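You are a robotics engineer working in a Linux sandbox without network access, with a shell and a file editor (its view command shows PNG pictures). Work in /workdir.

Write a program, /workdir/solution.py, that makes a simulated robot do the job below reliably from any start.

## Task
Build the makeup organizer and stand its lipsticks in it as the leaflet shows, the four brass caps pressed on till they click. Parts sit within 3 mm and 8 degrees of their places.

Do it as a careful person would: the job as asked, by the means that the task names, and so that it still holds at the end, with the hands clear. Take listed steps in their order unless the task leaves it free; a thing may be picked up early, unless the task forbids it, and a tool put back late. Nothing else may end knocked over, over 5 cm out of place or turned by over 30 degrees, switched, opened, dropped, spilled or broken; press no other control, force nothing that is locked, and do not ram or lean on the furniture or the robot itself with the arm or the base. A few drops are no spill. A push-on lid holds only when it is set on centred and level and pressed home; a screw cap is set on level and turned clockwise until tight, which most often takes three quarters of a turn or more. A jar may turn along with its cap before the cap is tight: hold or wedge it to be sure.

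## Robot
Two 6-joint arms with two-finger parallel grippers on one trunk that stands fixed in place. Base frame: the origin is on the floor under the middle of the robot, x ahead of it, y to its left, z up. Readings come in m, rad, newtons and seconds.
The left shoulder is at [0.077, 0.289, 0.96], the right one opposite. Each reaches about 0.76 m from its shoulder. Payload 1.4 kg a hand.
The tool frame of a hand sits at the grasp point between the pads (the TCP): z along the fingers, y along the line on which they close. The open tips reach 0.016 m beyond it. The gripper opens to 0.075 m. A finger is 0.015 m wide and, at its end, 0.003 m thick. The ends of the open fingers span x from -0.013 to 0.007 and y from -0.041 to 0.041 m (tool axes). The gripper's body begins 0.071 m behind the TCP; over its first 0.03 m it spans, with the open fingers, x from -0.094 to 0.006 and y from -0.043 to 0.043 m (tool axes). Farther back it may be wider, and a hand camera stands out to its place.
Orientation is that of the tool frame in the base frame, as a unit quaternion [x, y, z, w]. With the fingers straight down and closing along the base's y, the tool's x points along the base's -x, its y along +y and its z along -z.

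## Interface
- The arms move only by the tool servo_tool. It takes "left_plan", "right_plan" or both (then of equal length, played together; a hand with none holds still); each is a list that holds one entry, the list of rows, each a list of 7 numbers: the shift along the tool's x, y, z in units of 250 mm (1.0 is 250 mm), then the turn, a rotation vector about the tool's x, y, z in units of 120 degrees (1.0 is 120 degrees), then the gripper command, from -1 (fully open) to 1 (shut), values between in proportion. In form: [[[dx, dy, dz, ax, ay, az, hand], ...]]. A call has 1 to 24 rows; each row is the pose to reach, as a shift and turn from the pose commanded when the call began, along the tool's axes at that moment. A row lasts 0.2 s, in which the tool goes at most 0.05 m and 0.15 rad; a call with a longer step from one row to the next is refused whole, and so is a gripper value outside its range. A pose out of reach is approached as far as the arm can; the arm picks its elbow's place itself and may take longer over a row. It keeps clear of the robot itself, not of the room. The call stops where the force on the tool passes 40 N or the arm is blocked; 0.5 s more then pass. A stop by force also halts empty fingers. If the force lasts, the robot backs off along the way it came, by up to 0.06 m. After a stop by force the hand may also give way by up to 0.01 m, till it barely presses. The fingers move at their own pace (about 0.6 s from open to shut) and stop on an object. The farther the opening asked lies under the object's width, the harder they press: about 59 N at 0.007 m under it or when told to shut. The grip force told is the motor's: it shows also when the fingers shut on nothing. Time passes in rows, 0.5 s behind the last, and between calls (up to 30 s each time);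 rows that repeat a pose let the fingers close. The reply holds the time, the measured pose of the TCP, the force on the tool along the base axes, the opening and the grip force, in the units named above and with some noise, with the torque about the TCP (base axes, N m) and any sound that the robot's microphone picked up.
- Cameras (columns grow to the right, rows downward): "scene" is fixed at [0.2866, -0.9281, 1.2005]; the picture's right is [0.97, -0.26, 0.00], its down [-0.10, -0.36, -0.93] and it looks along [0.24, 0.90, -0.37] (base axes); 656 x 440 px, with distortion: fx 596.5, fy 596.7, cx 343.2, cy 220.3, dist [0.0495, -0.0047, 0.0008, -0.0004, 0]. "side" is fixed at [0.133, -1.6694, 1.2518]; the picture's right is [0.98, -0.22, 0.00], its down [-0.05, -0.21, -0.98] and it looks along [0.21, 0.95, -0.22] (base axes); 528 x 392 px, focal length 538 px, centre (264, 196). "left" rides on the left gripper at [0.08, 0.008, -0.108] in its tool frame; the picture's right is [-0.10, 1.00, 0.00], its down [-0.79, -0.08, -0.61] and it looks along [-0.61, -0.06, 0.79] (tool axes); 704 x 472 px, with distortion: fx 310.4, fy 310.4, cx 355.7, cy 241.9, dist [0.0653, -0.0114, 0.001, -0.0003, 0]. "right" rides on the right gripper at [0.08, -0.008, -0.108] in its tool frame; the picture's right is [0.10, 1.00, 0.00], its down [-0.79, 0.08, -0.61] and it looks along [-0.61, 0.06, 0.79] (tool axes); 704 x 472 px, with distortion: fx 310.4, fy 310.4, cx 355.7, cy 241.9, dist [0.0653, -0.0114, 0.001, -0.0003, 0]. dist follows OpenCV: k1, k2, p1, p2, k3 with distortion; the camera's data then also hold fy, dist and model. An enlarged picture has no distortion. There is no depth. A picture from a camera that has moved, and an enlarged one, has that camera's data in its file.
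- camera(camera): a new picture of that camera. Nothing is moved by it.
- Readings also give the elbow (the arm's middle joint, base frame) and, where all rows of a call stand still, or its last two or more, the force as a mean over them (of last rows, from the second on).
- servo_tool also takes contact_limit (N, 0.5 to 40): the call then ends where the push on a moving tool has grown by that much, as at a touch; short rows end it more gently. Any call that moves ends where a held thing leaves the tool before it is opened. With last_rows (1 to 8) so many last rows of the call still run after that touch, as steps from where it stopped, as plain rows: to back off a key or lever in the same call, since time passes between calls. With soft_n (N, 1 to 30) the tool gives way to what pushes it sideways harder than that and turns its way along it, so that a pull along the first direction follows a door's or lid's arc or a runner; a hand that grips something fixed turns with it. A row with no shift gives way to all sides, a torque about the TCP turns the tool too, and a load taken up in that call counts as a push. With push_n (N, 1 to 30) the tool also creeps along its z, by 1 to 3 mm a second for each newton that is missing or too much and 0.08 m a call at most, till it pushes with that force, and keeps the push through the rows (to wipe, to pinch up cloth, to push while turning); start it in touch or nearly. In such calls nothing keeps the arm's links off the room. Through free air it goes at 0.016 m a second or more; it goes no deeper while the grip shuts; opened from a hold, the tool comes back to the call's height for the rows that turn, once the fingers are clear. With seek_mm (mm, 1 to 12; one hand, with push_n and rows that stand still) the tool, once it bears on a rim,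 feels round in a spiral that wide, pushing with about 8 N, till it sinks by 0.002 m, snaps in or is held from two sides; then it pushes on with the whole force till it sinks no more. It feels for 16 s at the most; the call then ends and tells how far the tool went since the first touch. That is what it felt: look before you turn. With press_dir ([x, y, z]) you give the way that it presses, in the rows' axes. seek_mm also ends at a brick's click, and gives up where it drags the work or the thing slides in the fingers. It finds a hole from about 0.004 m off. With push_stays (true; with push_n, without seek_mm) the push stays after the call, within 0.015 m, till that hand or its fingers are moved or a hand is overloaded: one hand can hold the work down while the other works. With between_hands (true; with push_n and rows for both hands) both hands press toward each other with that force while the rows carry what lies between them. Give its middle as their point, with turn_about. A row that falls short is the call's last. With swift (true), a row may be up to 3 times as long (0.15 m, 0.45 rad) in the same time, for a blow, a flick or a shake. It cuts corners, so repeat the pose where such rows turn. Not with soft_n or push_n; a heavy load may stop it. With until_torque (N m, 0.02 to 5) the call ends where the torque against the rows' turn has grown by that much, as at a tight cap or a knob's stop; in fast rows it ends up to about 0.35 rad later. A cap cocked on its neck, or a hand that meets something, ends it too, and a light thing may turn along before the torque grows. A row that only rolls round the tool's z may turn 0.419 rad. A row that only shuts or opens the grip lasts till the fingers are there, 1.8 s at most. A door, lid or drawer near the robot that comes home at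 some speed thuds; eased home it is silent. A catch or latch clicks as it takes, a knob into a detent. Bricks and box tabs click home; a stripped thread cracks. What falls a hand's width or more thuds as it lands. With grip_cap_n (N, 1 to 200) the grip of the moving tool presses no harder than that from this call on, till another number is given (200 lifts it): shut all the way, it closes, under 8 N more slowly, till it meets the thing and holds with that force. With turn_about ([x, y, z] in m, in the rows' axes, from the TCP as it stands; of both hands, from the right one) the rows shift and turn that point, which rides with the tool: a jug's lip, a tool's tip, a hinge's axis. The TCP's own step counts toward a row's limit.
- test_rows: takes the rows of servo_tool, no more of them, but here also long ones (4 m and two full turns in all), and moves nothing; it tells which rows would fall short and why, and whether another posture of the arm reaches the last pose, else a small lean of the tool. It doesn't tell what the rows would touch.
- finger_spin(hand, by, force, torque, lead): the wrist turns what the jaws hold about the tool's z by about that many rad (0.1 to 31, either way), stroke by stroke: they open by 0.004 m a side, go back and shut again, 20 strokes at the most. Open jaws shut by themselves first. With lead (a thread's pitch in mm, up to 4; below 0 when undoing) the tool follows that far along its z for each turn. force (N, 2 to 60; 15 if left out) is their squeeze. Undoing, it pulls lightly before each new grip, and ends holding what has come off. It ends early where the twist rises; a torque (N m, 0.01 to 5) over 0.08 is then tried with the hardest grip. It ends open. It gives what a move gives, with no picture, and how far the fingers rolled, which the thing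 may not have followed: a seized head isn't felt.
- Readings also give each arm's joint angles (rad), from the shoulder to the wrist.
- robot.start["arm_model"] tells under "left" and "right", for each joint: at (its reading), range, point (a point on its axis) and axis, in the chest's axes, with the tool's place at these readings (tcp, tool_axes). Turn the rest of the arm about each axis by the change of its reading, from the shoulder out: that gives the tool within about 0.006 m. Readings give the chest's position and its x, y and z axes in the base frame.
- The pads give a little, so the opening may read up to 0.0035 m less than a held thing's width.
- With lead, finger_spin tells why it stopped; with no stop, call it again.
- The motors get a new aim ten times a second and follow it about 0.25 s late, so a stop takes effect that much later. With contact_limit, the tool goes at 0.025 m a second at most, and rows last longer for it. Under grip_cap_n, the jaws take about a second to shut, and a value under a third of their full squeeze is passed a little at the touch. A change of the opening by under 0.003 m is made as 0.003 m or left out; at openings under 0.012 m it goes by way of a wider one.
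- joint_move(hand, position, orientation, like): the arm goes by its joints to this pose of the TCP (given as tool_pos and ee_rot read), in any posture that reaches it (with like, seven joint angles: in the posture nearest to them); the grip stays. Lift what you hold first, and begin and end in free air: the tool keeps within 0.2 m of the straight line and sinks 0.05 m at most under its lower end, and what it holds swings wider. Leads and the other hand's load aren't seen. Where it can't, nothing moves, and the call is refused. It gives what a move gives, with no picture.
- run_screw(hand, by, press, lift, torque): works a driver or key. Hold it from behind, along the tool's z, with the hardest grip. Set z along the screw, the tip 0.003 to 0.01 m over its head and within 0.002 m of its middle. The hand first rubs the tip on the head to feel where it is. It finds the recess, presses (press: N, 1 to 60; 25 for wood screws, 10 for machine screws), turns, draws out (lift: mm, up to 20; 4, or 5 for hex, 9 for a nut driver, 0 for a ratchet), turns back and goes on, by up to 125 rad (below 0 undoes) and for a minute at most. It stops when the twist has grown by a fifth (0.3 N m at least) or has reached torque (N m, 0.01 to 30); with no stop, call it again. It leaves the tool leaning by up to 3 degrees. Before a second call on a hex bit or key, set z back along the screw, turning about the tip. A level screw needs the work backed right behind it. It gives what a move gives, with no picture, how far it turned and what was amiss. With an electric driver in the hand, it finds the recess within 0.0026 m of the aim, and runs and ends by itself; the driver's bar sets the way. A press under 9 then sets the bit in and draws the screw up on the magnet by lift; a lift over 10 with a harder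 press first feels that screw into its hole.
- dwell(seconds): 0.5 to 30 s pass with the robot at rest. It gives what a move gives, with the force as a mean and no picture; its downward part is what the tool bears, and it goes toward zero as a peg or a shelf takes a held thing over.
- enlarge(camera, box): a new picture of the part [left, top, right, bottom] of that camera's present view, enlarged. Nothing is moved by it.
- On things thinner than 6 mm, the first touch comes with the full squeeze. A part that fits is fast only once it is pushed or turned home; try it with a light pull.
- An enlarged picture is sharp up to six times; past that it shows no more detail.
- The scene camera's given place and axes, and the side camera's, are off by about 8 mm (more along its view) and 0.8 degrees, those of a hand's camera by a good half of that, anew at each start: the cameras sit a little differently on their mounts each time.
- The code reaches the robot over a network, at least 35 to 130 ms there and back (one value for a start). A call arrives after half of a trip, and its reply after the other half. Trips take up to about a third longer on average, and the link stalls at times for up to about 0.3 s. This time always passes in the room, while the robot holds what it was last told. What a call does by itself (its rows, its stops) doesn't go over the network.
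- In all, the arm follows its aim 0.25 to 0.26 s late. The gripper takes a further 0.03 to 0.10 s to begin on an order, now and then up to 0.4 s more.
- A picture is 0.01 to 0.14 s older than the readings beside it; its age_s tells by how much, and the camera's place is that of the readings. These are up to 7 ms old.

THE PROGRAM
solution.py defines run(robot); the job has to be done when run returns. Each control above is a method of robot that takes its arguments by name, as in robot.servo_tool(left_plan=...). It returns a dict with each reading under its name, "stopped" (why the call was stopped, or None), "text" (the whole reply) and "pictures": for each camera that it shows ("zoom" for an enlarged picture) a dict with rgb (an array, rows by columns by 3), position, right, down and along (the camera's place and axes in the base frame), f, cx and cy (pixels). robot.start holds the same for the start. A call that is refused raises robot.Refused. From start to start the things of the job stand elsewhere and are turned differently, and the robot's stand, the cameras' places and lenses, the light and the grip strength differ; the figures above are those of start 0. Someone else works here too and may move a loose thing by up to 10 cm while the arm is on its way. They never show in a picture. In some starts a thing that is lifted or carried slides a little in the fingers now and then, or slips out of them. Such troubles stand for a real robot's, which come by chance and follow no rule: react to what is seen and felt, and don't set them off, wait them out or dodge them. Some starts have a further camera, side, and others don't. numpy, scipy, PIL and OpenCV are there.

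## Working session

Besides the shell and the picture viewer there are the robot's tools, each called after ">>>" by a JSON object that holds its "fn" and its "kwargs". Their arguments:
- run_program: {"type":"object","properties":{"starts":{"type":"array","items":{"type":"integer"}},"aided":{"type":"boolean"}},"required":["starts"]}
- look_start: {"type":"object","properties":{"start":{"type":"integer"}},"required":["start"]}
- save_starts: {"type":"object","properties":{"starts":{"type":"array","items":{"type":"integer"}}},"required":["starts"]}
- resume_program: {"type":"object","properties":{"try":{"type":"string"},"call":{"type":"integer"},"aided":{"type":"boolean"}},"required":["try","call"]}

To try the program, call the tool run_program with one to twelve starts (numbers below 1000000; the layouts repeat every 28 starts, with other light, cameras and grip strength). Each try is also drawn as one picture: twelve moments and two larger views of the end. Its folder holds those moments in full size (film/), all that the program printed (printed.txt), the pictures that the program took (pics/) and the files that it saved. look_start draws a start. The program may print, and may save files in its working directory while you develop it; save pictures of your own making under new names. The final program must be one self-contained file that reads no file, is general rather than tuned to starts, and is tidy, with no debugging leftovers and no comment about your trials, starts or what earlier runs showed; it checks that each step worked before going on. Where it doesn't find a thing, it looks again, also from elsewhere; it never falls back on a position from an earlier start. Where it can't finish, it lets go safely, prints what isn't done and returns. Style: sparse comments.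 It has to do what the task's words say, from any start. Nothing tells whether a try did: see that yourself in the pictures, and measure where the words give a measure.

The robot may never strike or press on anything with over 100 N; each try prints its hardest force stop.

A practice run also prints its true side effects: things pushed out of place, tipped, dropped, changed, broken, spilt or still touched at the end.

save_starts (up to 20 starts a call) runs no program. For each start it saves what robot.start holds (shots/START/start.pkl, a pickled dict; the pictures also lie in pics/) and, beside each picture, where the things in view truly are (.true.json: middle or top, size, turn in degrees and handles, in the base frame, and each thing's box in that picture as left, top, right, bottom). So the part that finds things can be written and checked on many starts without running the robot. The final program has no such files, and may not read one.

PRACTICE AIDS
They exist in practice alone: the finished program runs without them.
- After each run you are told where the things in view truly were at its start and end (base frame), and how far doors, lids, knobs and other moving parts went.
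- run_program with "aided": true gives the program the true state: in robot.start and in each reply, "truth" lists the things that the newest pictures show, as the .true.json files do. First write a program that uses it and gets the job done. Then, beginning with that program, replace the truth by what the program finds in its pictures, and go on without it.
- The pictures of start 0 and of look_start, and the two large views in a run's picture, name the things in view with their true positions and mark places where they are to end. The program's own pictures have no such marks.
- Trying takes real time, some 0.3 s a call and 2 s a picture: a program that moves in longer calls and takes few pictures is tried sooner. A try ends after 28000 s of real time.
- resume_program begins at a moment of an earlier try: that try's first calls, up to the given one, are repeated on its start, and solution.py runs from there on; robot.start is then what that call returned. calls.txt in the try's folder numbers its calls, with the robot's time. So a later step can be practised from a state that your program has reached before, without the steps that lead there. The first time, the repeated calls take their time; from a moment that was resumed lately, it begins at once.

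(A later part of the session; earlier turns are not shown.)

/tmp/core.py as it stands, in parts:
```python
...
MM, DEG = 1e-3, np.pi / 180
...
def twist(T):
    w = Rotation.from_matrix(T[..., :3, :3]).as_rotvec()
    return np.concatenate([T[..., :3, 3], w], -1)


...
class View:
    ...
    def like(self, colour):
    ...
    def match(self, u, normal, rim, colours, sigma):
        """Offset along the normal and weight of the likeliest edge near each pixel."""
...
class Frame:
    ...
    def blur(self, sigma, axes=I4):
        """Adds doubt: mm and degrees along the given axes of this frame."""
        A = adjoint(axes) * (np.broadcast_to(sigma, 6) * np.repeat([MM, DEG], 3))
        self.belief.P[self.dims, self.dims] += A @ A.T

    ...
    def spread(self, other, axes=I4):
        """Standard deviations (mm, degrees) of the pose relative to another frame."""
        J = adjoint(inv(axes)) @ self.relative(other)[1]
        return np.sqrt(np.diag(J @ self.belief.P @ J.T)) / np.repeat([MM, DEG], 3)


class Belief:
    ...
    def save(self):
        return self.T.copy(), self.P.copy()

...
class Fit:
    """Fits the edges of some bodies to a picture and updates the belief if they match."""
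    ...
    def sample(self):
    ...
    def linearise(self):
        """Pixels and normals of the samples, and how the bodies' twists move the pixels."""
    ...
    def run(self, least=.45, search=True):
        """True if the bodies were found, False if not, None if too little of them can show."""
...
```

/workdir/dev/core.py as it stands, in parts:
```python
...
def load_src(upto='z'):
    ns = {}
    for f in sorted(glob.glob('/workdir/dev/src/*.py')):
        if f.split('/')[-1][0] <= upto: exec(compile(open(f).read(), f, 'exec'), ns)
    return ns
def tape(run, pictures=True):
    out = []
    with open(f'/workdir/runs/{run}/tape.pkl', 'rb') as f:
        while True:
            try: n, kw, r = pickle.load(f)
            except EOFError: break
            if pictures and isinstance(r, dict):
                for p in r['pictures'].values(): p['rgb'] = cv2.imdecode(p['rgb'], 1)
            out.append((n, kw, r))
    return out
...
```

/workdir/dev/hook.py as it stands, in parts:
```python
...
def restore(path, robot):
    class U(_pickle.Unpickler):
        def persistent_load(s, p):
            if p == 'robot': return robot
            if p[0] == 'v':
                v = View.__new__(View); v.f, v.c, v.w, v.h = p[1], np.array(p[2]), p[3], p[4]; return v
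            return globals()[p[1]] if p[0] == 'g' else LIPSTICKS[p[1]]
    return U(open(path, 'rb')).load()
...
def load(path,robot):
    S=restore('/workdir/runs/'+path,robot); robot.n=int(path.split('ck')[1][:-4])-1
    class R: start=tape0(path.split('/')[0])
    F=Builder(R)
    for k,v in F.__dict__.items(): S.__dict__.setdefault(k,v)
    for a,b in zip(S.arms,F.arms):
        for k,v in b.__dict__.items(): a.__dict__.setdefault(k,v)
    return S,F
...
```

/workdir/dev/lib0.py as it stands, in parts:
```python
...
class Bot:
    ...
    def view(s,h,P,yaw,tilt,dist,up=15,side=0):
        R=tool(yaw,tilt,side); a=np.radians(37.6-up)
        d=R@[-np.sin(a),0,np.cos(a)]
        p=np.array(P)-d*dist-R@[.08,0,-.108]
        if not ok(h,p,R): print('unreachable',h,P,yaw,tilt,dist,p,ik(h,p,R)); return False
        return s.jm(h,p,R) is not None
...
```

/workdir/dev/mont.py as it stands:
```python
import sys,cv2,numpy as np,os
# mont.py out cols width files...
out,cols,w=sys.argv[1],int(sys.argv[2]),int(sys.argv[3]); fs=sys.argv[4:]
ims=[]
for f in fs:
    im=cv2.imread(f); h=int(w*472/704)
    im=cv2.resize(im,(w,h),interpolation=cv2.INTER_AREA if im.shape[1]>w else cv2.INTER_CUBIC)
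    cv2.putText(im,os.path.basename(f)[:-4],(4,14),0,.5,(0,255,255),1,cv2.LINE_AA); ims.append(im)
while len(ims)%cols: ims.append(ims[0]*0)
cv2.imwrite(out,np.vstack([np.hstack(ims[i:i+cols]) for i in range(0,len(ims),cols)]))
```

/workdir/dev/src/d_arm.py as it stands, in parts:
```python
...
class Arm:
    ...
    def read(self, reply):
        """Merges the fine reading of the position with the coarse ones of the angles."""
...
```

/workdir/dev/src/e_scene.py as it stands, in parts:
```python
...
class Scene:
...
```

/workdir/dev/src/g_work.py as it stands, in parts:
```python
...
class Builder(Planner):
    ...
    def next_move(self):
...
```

View /tmp/m.png

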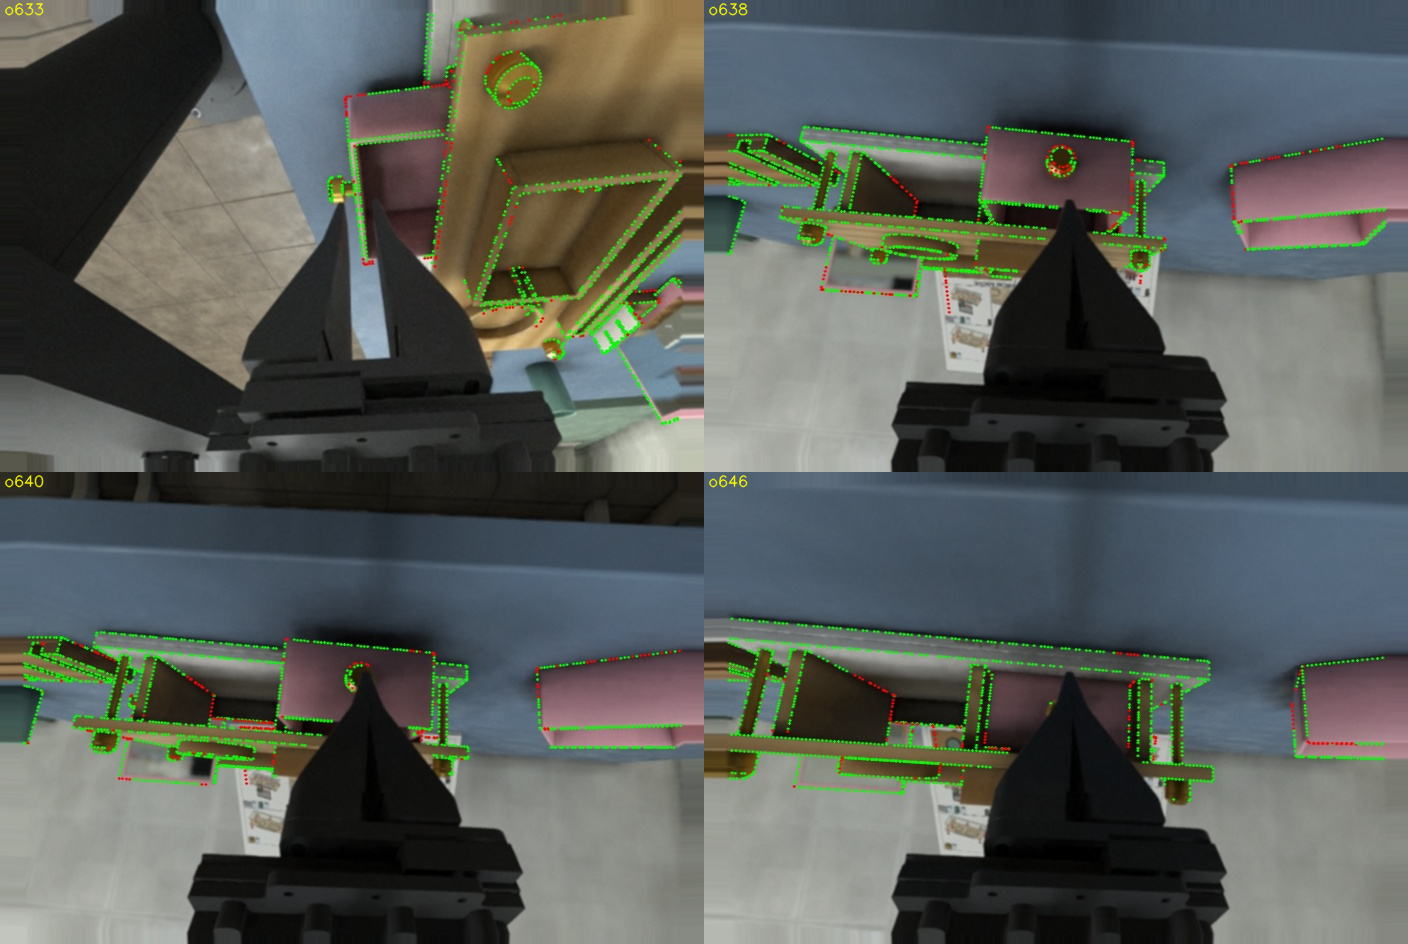

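```bash
cd /workdir; awk '/CHECKPOINT 693/,/CHECKPOINT 803/' runs/020_start0/log.txt | grep -v insert | cut -c1-170 | head -70; cd runs/020_start0; python ../../dev/mont.py /tmp/m.png 3 600 $(ls o7[0-5]*.jpg | head -12 | tail -9)
```

```text
CHECKPOINT 693  cpu 39
plan drawer left row 73 tilt 20 skew 0 0 cost 0.3 0.3 3.5 park [0.53 0.28] 0 []
  look left drawer 0.49/188 red lips 0.67/89
   refit drawer
  picture 697
  look left drawer 0.90/194 red lips 0.62/59
  picture 699
took drawer miss 1.3 gap 2.4 59.0
   in hand [-0.52 -0.02  0.73  0.   -0.09  0.03]
  look left drawer 0.77/170 red lips 0.73/39
  picture 704
   in hand [-2.11  0.02  0.56  0.43  0.28 -0.72]
  look left base 0.37/39 drawer 0.71/169 red lips 0.01/17
   refit base
  picture 707
   watch [-3.38  2.02 29.88  0.56  0.23  0.47] sd [2.52 2.32 0.89 0.3  0.35 0.36]
  look left base 0.50/19 drawer 0.69/171
  picture 712
   watch [ 0.76  0.77  4.11 -0.33 -0.36 -0.03] sd [2.57 2.35 0.88 0.29 0.34 0.36]
  look left base 0.50/46 deck 0.96/9 drawer 0.68/188
   refit base
  picture 721
placed drawer [-0.01  0.33 -0.78  0.41 -0.13  0.1 ]
CHECKPOINT 721  cpu 44
plan drawer left row 86 tilt 20 skew 0 0 cost 0.3 0.4 0.6 seat []
  look left base 0.50/190 deck 0.72/100 drawer 0.65/386 wall 0.91/13 cap 0.67/45
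   refit base
  picture 723
  look left base 0.47/201 deck 0.69/82 drawer 0.52/369 wall 0.78/20 cap 0.73/49
   refit base
  picture 725
took drawer miss 3.5 gap 2.4 34.9
   in hand [ 5.58  0.01  1.34  0.01  0.91 -0.03]
  look left base 0.65/191 deck 0.70/85 drawer 0.48/357 wall 0.81/13 cap 0.66/51
  picture 733
   in hand [ 5.4   0.    0.96  0.01  0.89 -0.03]
  look left base 0.49/34 deck 0.71/130 drawer 0.48/351 wall rac 0.68/97 wall 0.80/12 wall 0.36/0 short di 0.61/44 short di 0.60/19 cup 0.67/97 cap 0.61/45
   refit base
  picture 736
   watch [  1.84  14.79 139.13  -0.16   0.12   0.39] sd [2.61 1.18 2.02 1.12 2.59 1.13]
  look left base 0.31/50 deck 0.64/171 drawer 0.46/365 wall rac 0.78/97 wall 0.57/25 wall 0.89/6 short di 0.56/26 short di 0.63/11 cup 0.72/91 cap 0.67/44
   refit base
  picture 740
  look left base 0.33/48 deck 0.74/149 drawer 0.47/350 wall rac 0.73/86 wall 0.70/20 wall 0.77/6 short di 0.51/21 short di 0.53/9 cup 0.68/90 cap 0.63/40
   refit base
  picture 741
   watch [  0.77  -0.55 125.48   0.18   0.3    0.05] sd [2.68 1.18 2.07 1.13 2.67 1.14]
  look scene base 0.79/208 deck 0.71/464 drawer 0.48/409 drawer 0.32/13 wall rac 0.89/91 wall 0.62/29 cap 0.57/62
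  picture 742
   scene [  0.77  -0.55 125.48   0.18   0.3    0.05] sd [2.68 1.18 2.07 1.13 2.67 1.14]
  look left base 0.34/52 deck 0.66/174 drawer 0.39/363 wall rac 0.77/88 wall 0.60/30 wall 0.72/6 short di 0.48/24 short di 0.60/10 cup 0.74/100 cap 0.66/47
   refit base
   refit short divider
  picture 754
  look left base 0.39/45 deck 0.70/154 drawer 0.44/343 wall rac 0.77/81 wall 0.74/22 wall 0.73/5 short di 0.58/20 short di 0.58/11 cup 0.69/89 cap 0.61/38
   refit base
  picture 755
   watch [ -1.18   0.19 125.77   0.03   0.35  -0.18] sd [2.76 1.19 2.13 1.14 2.76 1.16]
  look scene base 0.80/208 deck 0.77/461 drawer 0.50/409 drawer 0.24/13 wall rac 0.88/95 wall 0.58/27 cap 0.58/55
  picture 756
   scene [ -4.89  -1.15 128.77  -1.79   1.85  -0.34] sd [0.55 0.07 0.26 0.07 0.07 0.09]
  look left base 0.31/33 deck 0.69/183 drawer 0.29/376 wall rac 0.73/94 wall 0.56/27 short di 0.69/35 short di 0.54/17 cup 0.68/106 cap 0.60/50
   refit base
  picture 761
  look left base 0.37/30 deck 0.66/142 drawer 0.38/357 wall rac 0.71/84 wall 0.68/25 wall 0.45/1 short di 0.69/35 short di 0.54/15 cup 0.67/91 cap 0.65/43
   refit base
  picture 762
   watch [  1.74   1.38 126.19   0.07  -0.29   0.23] sd [0.85 0.21 0.55 0.18 0.67 0.2 ]
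  look scene base 0.80/209 deck 0.78/478 drawer 0.49/403 drawer 0.33/10 wall rac 0.90/100 wall 0.69/28 cap 0.63/61
  picture 763
```

View /tmp/m.png

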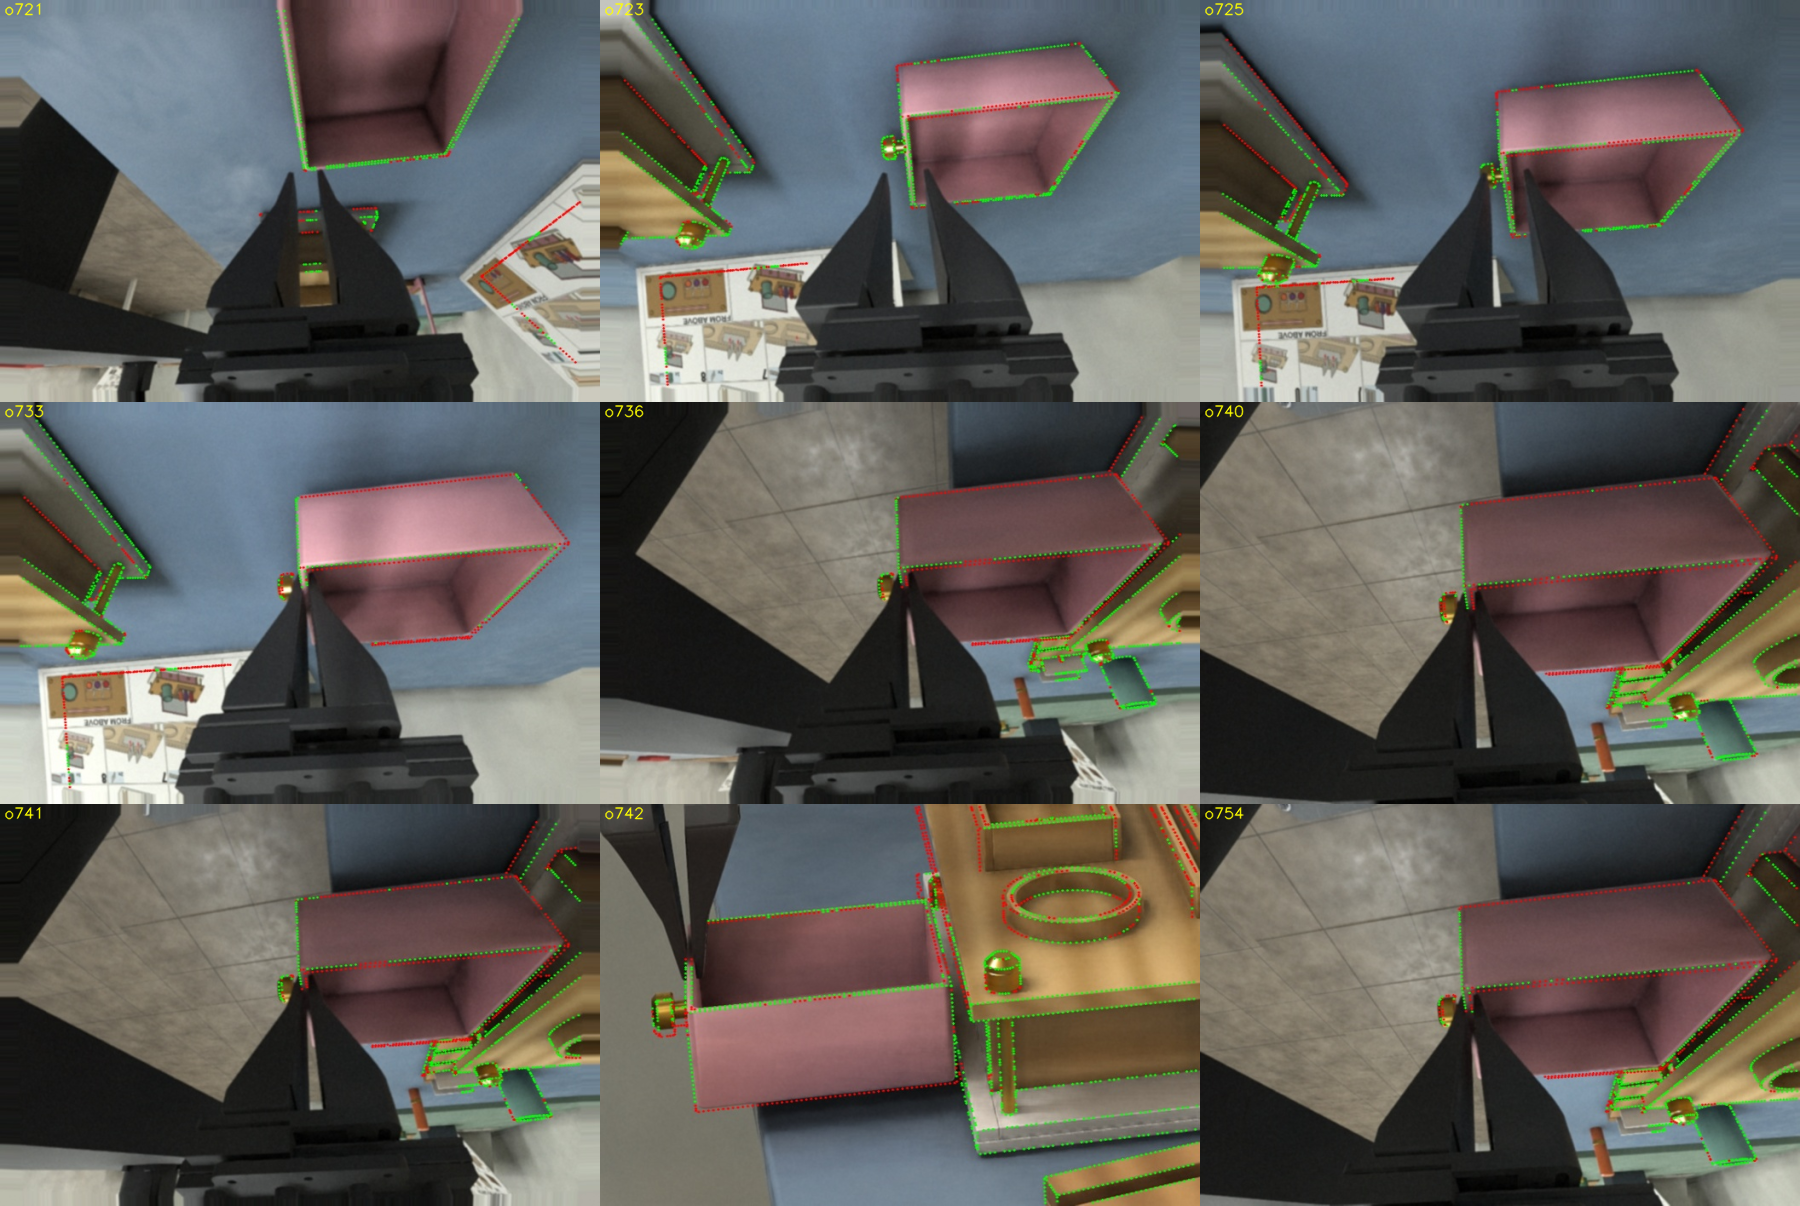

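```bash
cd /workdir; awk '/SKIP \[.drawer/,/took long/' runs/020_start0/log.txt | cut -c1-200; grep -A6 "took long" runs/020_start0/log.txt | cut -c1-200;  awk '/plan mirror/,/SKIP/' runs/020_start0/log.txt | cut -c1-200 | head -20; cd runs/020_start0; python ../../dev/mont.py /tmp/m.png 3 600 $(ls o102[5-9].jpg o103*.jpg o104[0-5].jpg | tail -6) $(ls o118[2-9].jpg | head -3)
```

```text
SKIP ['drawer']
plan long divider right row 24 tilt 48 skew -24 9 cost 2.4 0.8 3.2 seat []
  look right base 0.76/205 deck 0.83/162 drawer 0.72/2 drawer 0.31/7 wall rac 0.37/22 mirror r 0.57/175 wall 0.31/11 wall 0.58/15 long div 0.22/133 mirror 0.73/200 cap 0.66/26 cap 0.83/8
   refit long divider
  picture 1031
TROUBLE out of the right arm's reach
  look right base 0.91/191 deck 0.73/281 wall rac 0.92/156 mirror r 0.72/121 long div 0.84/112 mirror 0.60/136 cup 0.57/75 red lips 0.33/7 purple l 0.64/9 cap 0.41/8 cap 0.71/31 cap 0.46/1
  picture 1033
CHECKPOINT 1033  cpu 160
plan long divider right row 25 tilt 54 skew -24 15 cost 2.5 1.0 3.4 seat []
  look right base 0.77/197 deck 0.80/196 drawer 0.44/12 drawer 0.30/8 mirror r 0.54/179 wall 0.29/11 wall 0.65/15 long div 0.91/131 mirror 0.70/179 cap 0.61/23 cap 0.74/7
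   refit drawer
  picture 1035
  look right base 0.78/178 deck 0.76/124 drawer 0.43/36 drawer 0.06/12 wall rac 0.33/8 mirror r 0.52/159 wall 0.61/17 long div 0.78/130 mirror 0.72/150 cap 0.77/22 cap 0.74/1
  picture 1037
took long divider miss 1.6 gap 1.8 34.5
took long divider miss 1.6 gap 1.8 34.5
   in hand [ 3.67  0.04  0.41  0.    0.46 -0.  ]
  look right base 0.76/190 deck 0.77/161 drawer 0.46/27 drawer 0.05/8 mirror r 0.73/200 wall 0.58/1 wall 0.71/17 long div 0.70/72 mirror 0.18/184 cap 0.63/26 cap 0.87/12
   refit mirror
  picture 1045
   in hand [ 2.76 -0.04  0.3   0.53  0.59  0.11]
  look right deck 0.73/418 long div 0.66/67 red lips 0.71/40 purple l 0.66/18 cap 0.50/11 cap 0.63/28
plan mirror right row 140 tilt 69 skew 0 16 cost 2.8 2.0 4.8 seat []
  look right base 0.78/150 deck 0.57/168 drawer 0.56/11 drawer 0.23/7 wall 0.77/18 short di 0.94/19 short di 0.73/17 long div 0.77/18 mirror 0.33/94 cup 0.36/54 purple l 0.79/10 cap 0.68/43 cap 0.87/1
  picture 1184
  look right base 0.76/153 deck 0.57/168 drawer 0.62/13 drawer 0.24/7 wall 0.79/17 short di 0.92/13 short di 0.72/17 long div 0.76/18 mirror 0.32/97 cup 0.36/54 purple l 0.78/10 cap 0.67/42 cap 0.87/1
  picture 1185
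TROUBLE the mirror is not where it was
  look right base 0.78/14 deck 0.84/34 mirror r 0.83/134 mirror 0.79/180 cap 0.67/23
  picture 1188
CHECKPOINT 1188  cpu 202
plan mirror right row 85 tilt 75 skew 0 16 cost 2.5 2.4 4.8 seat []
  look right base 0.73/76 deck 0.59/166 drawer 0.56/13 drawer 0.27/9 short di 0.95/11 short di 0.74/21 long div 0.63/11 mirror 0.40/76 cup 0.37/27 purple l 0.60/8 cap 0.68/17
  picture 1190
  look right base 0.72/72 deck 0.58/162 drawer 0.60/10 drawer 0.27/9 short di 0.91/10 short di 0.74/17 long div 0.57/9 mirror 0.37/73 cup 0.39/28 purple l 0.58/9 cap 0.71/17
  picture 1191
TROUBLE the mirror is not where it was
  look right deck 0.96/22 mirror r 0.83/118 mirror 0.77/164
  picture 1193
CHECKPOINT 1193  cpu 206
plan mirror right row 84 tilt 69 skew 0 16 cost 2.6 1.7 4.3 seat []
  look right base 0.75/98 deck 0.60/179 drawer 0.67/14 drawer 0.26/7 wall 0.38/5 short di 0.84/23 short di 0.79/18 long div 0.77/22 mirror 0.28/77 cup 0.35/42 purple l 0.79/12 cap 0.44/13 cap 0.84/16
```

View /tmp/m.png

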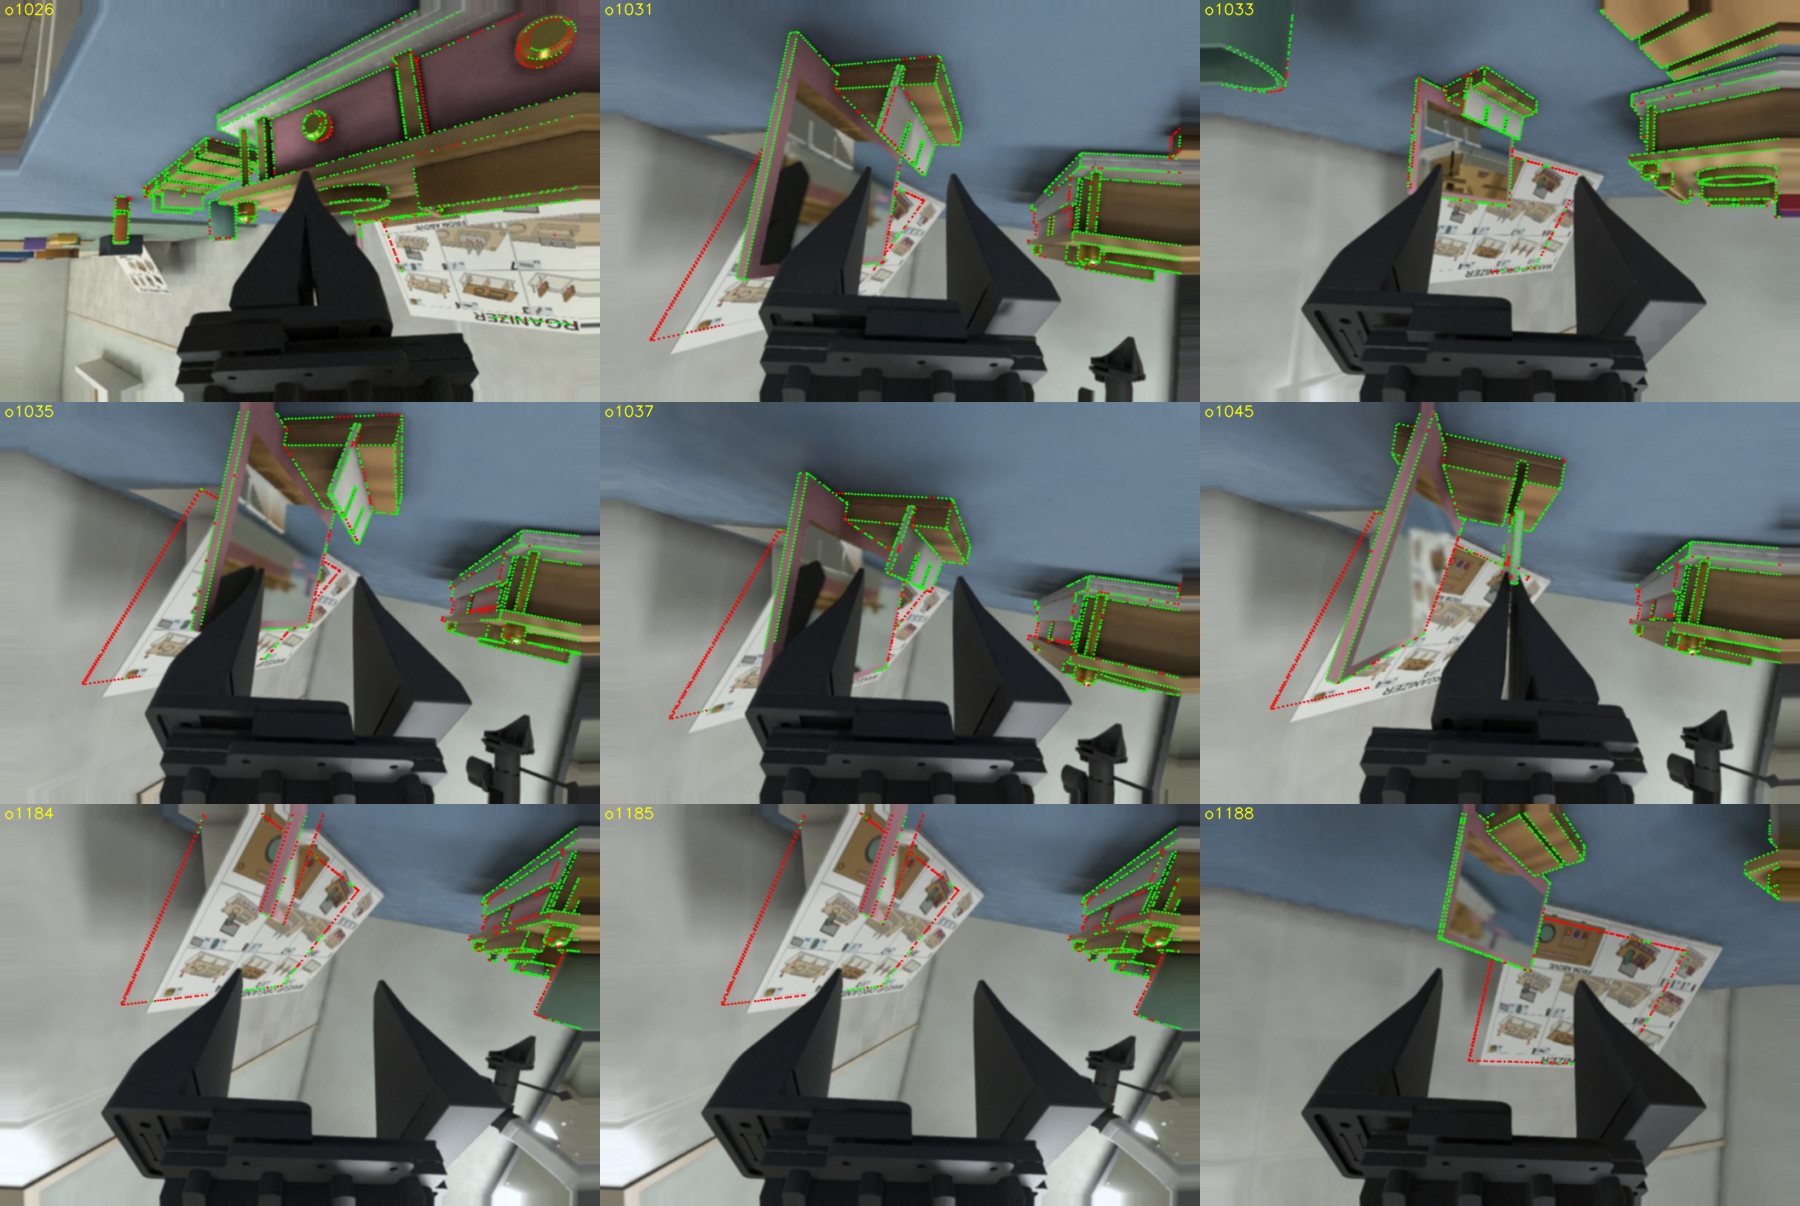

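```bash
cd /workdir; cat dev/core.py | head -40; cat > dev/replay.py <<'E'
# replay(run, ck, upto): state after checkpoint ck, fed with the tape; the program's calls are matched loosely
import sys,pickle,os
os.makedirs('/tmp/rp',exist_ok=True); os.chdir('/tmp/rp')
import glob
src=''.join(open(f).read() for f in sorted(glob.glob('/workdir/dev/src/*.py')))+open('/workdir/dev/hook.py').read()
exec(compile(src,'all','exec'))
def log(*a):
    if VERB[0]: print(*[str(x)[:230] for x in a])
VERB=[True]
class Halt(Exception): pass
def read_tape(run):
    f=open(f'/workdir/runs/{run}/tape.pkl','rb')
    while True:
        try: yield pickle.load(f)
        except EOFError: return
def decode(r):
    r=dict(r); r['pictures']={c:{**p,'rgb':cv2.imdecode(p['rgb'],1)} for c,p in r['pictures'].items()}; return r
class Player(Recorder):
    Refused=type('R',(Exception,),{})
    def __init__(s,run,n,upto):
        last=int(open(f'/workdir/runs/{run}/calls.txt').read().split('\n')[-1].split()[0] or 0) if False else int(open(f'/workdir/runs/{run}/calls.txt').read().strip().split('\n')[-1].split()[0])
        T=[t for t in read_tape(run) if not isinstance(t[2],str)]
        s.start=decode(T[0][2]); s.T=T[1:]; s.off=last-len(s.T); s.n,s.upto,s.last=n,upto,None
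    def __getattr__(s,name):
        def call(**kw):
            pic=name in('camera','enlarge')
            while True:
                nm,k,r=s.T[s.n-s.off]
                if (nm in('camera','enlarge'))==pic: break
                if not pic: return s.last
                s.n+=1; s.last=r
                for a in s.S.arms: a.read(r)
            s.n+=1
            if pic and k['camera']!=kw['camera']: print('MISMATCH',s.n,k,kw); s.n-=1; raise Halt()
            if not pic: s.last=r
            return decode(r)
        return call
def replay(run,ck,upto,ckrun=None):
    R=Player(run,ck-1,upto); S,F=load(f'{ckrun or run}/ck{ck}.pkl',R); R.S=S; S.move=None
    sh=Scene.shoot
    def shoot(S,c,p=None):
        v=sh(S,c,p)
        if R.n>=upto: S.view=v; raise Halt()
        return v
    Scene.shoot=shoot
    try:
        while True:
            try: S.next_move()
            except Trouble as t: log('TROUBLE',t)
    except Halt: pass
    Scene.shoot=sh
    return S,S.view
def show(S,view,bodies,name='/tmp/m.png',k=2):
    im=cv2.resize(view.image.astype(np.uint8)[...,::-1],None,fx=k,fy=k,interpolation=cv2.INTER_CUBIC); f=Fit(view,bodies,S.blockers); f.sample(); f.linearise()
    o,w=view.match(f.u,f.normal,f.rim,f.colours,1.2*max(1,view.f*MM/np.median(f.depth)/5))
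    for u,x in zip(f.u,w): cv2.circle(im,tuple(np.rint(((u+.5)*k-.5)*8).astype(int)),8,(0,255,0) if x>.4 else (0,0,255),-1,cv2.LINE_AA,3)
    if name: cv2.imwrite(name,im)
    return im
E
cat > /tmp/d.py <<'E'
exec(open('/workdir/dev/replay.py').read())
S,v=replay('020_start0',1182,1184)
b=S.mirror; print(twist(b.local)/np.repeat([MM,DEG],3), b.spread(v.camera))
a=show(S,v,[b],None,1); v.like('pink'); r,bb,l=v.maps['hue']
for x,y in ((330,60),(320,100),(340,20),(350,10)): print(v.image[y,x],r[y,x],bb[y,x],l[y,x])
sv=S.belief.save()
for k in range(4):
    S.belief.restore(sv); b.blur(*b.play); f=Fit(v,[b],S.blockers); print(f.run(0),f.quality,f.count,twist(b.local)/np.repeat([MM,DEG],3))
c=show(S,v,[b],None,1)
cv2.imwrite('/tmp/m.png',np.vstack([np.hstack([a,c]),np.hstack([cv2.cvtColor((v.like(n)*255).astype(np.uint8),cv2.COLOR_GRAY2BGR) for n in('pink','table')])]))
E
python /tmp/d.py
```

```text
# loads the current sources into one namespace for offline work
import glob, pickle, cv2, numpy as np
def load_src(upto='z'):
    ns = {}
    for f in sorted(glob.glob('/workdir/dev/src/*.py')):
        if f.split('/')[-1][0] <= upto: exec(compile(open(f).read(), f, 'exec'), ns)
    return ns
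def tape(run, pictures=True):
    out = []
    with open(f'/workdir/runs/{run}/tape.pkl', 'rb') as f:
        while True:
            try: n, kw, r = pickle.load(f)
            except EOFError: break
            if pictures and isinstance(r, dict):
                for p in r['pictures'].values(): p['rgb'] = cv2.imdecode(p['rgb'], 1)
            out.append((n, kw, r))
    return out
np.set_printoptions(precision=2, suppress=True, linewidth=220)
class Replay:
    class Refused(Exception): pass
    def __init__(s, run):
        s.tape = tape(run); s.start = s.tape[0][2]; s.k = 0
    def __getattr__(s, name):
        def call(**kw):
            s.k += 1; n, _, r = s.tape[s.k]; assert n == name, (n, name); return r
        return call
def overlay(ns, view, bodies, S, scale=1, colour=(0,255,0)):
    im = cv2.resize(view.image.astype(np.uint8)[..., ::-1].copy(), None, fx=scale, fy=scale, interpolation=cv2.INTER_CUBIC)
    bodies = list(bodies)
    if not bodies: return im
    f = ns['Fit'](view, bodies, S.blockers); f.sample()
    if f.count:
        f.linearise(); o, w = view.match(f.u, f.normal, f.rim, f.colours, 1.2)
        for u, k in zip(f.u, w): cv2.circle(im, tuple(np.rint(((u + .5) * scale - .5) * 8).astype(int)), 6, colour if k > .4 else (0,0,255), -1, cv2.LINE_AA, 3)
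    return im
def sheet(name, ims, cols, w=640):
    h = int(w * 472 / 704); ims = [cv2.resize(i, (w, h), interpolation=cv2.INTER_AREA) for i in ims]
    while len(ims) % cols: ims.append(ims[0] * 0)
    cv2.imwrite(name, np.vstack([np.hstack(ims[i:i + cols]) for i in range(0, len(ims), cols)]))
plan mirror right row 140 tilt 69 skew 0 16 cost 2.8 2.0 4.8 seat []
[ 39.01   5.47   4.95  -8.5    7.65 -89.58] [2.19 1.97 2.12 0.3  0.24 0.23]
[144.46 108.11 114.7 ] 0.44518042 -0.091142364 0.12303438
[139.69 103.53 110.11] 0.45365024 -0.088997595 0.08630391
[148.6  110.95 119.39] 0.44783047 -0.07778091 0.15249686
[148.36 111.41 119.94] 0.44245467 -0.07730169 0.15471046
True 0.4485382804795714 84 [ 41.81  -0.44   4.38  -9.     9.88 -88.57]
True 0.20441192340408354 80 [ 38.95   5.66   4.94 -16.86  16.32 -87.95]
True 0.1824346599470372 88 [ 40.04   4.61   4.66 -14.61  13.9  -88.39]
True 0.7346227132827292 49 [ 39.05   1.85   5.02  -8.62   8.18 -89.65]
```

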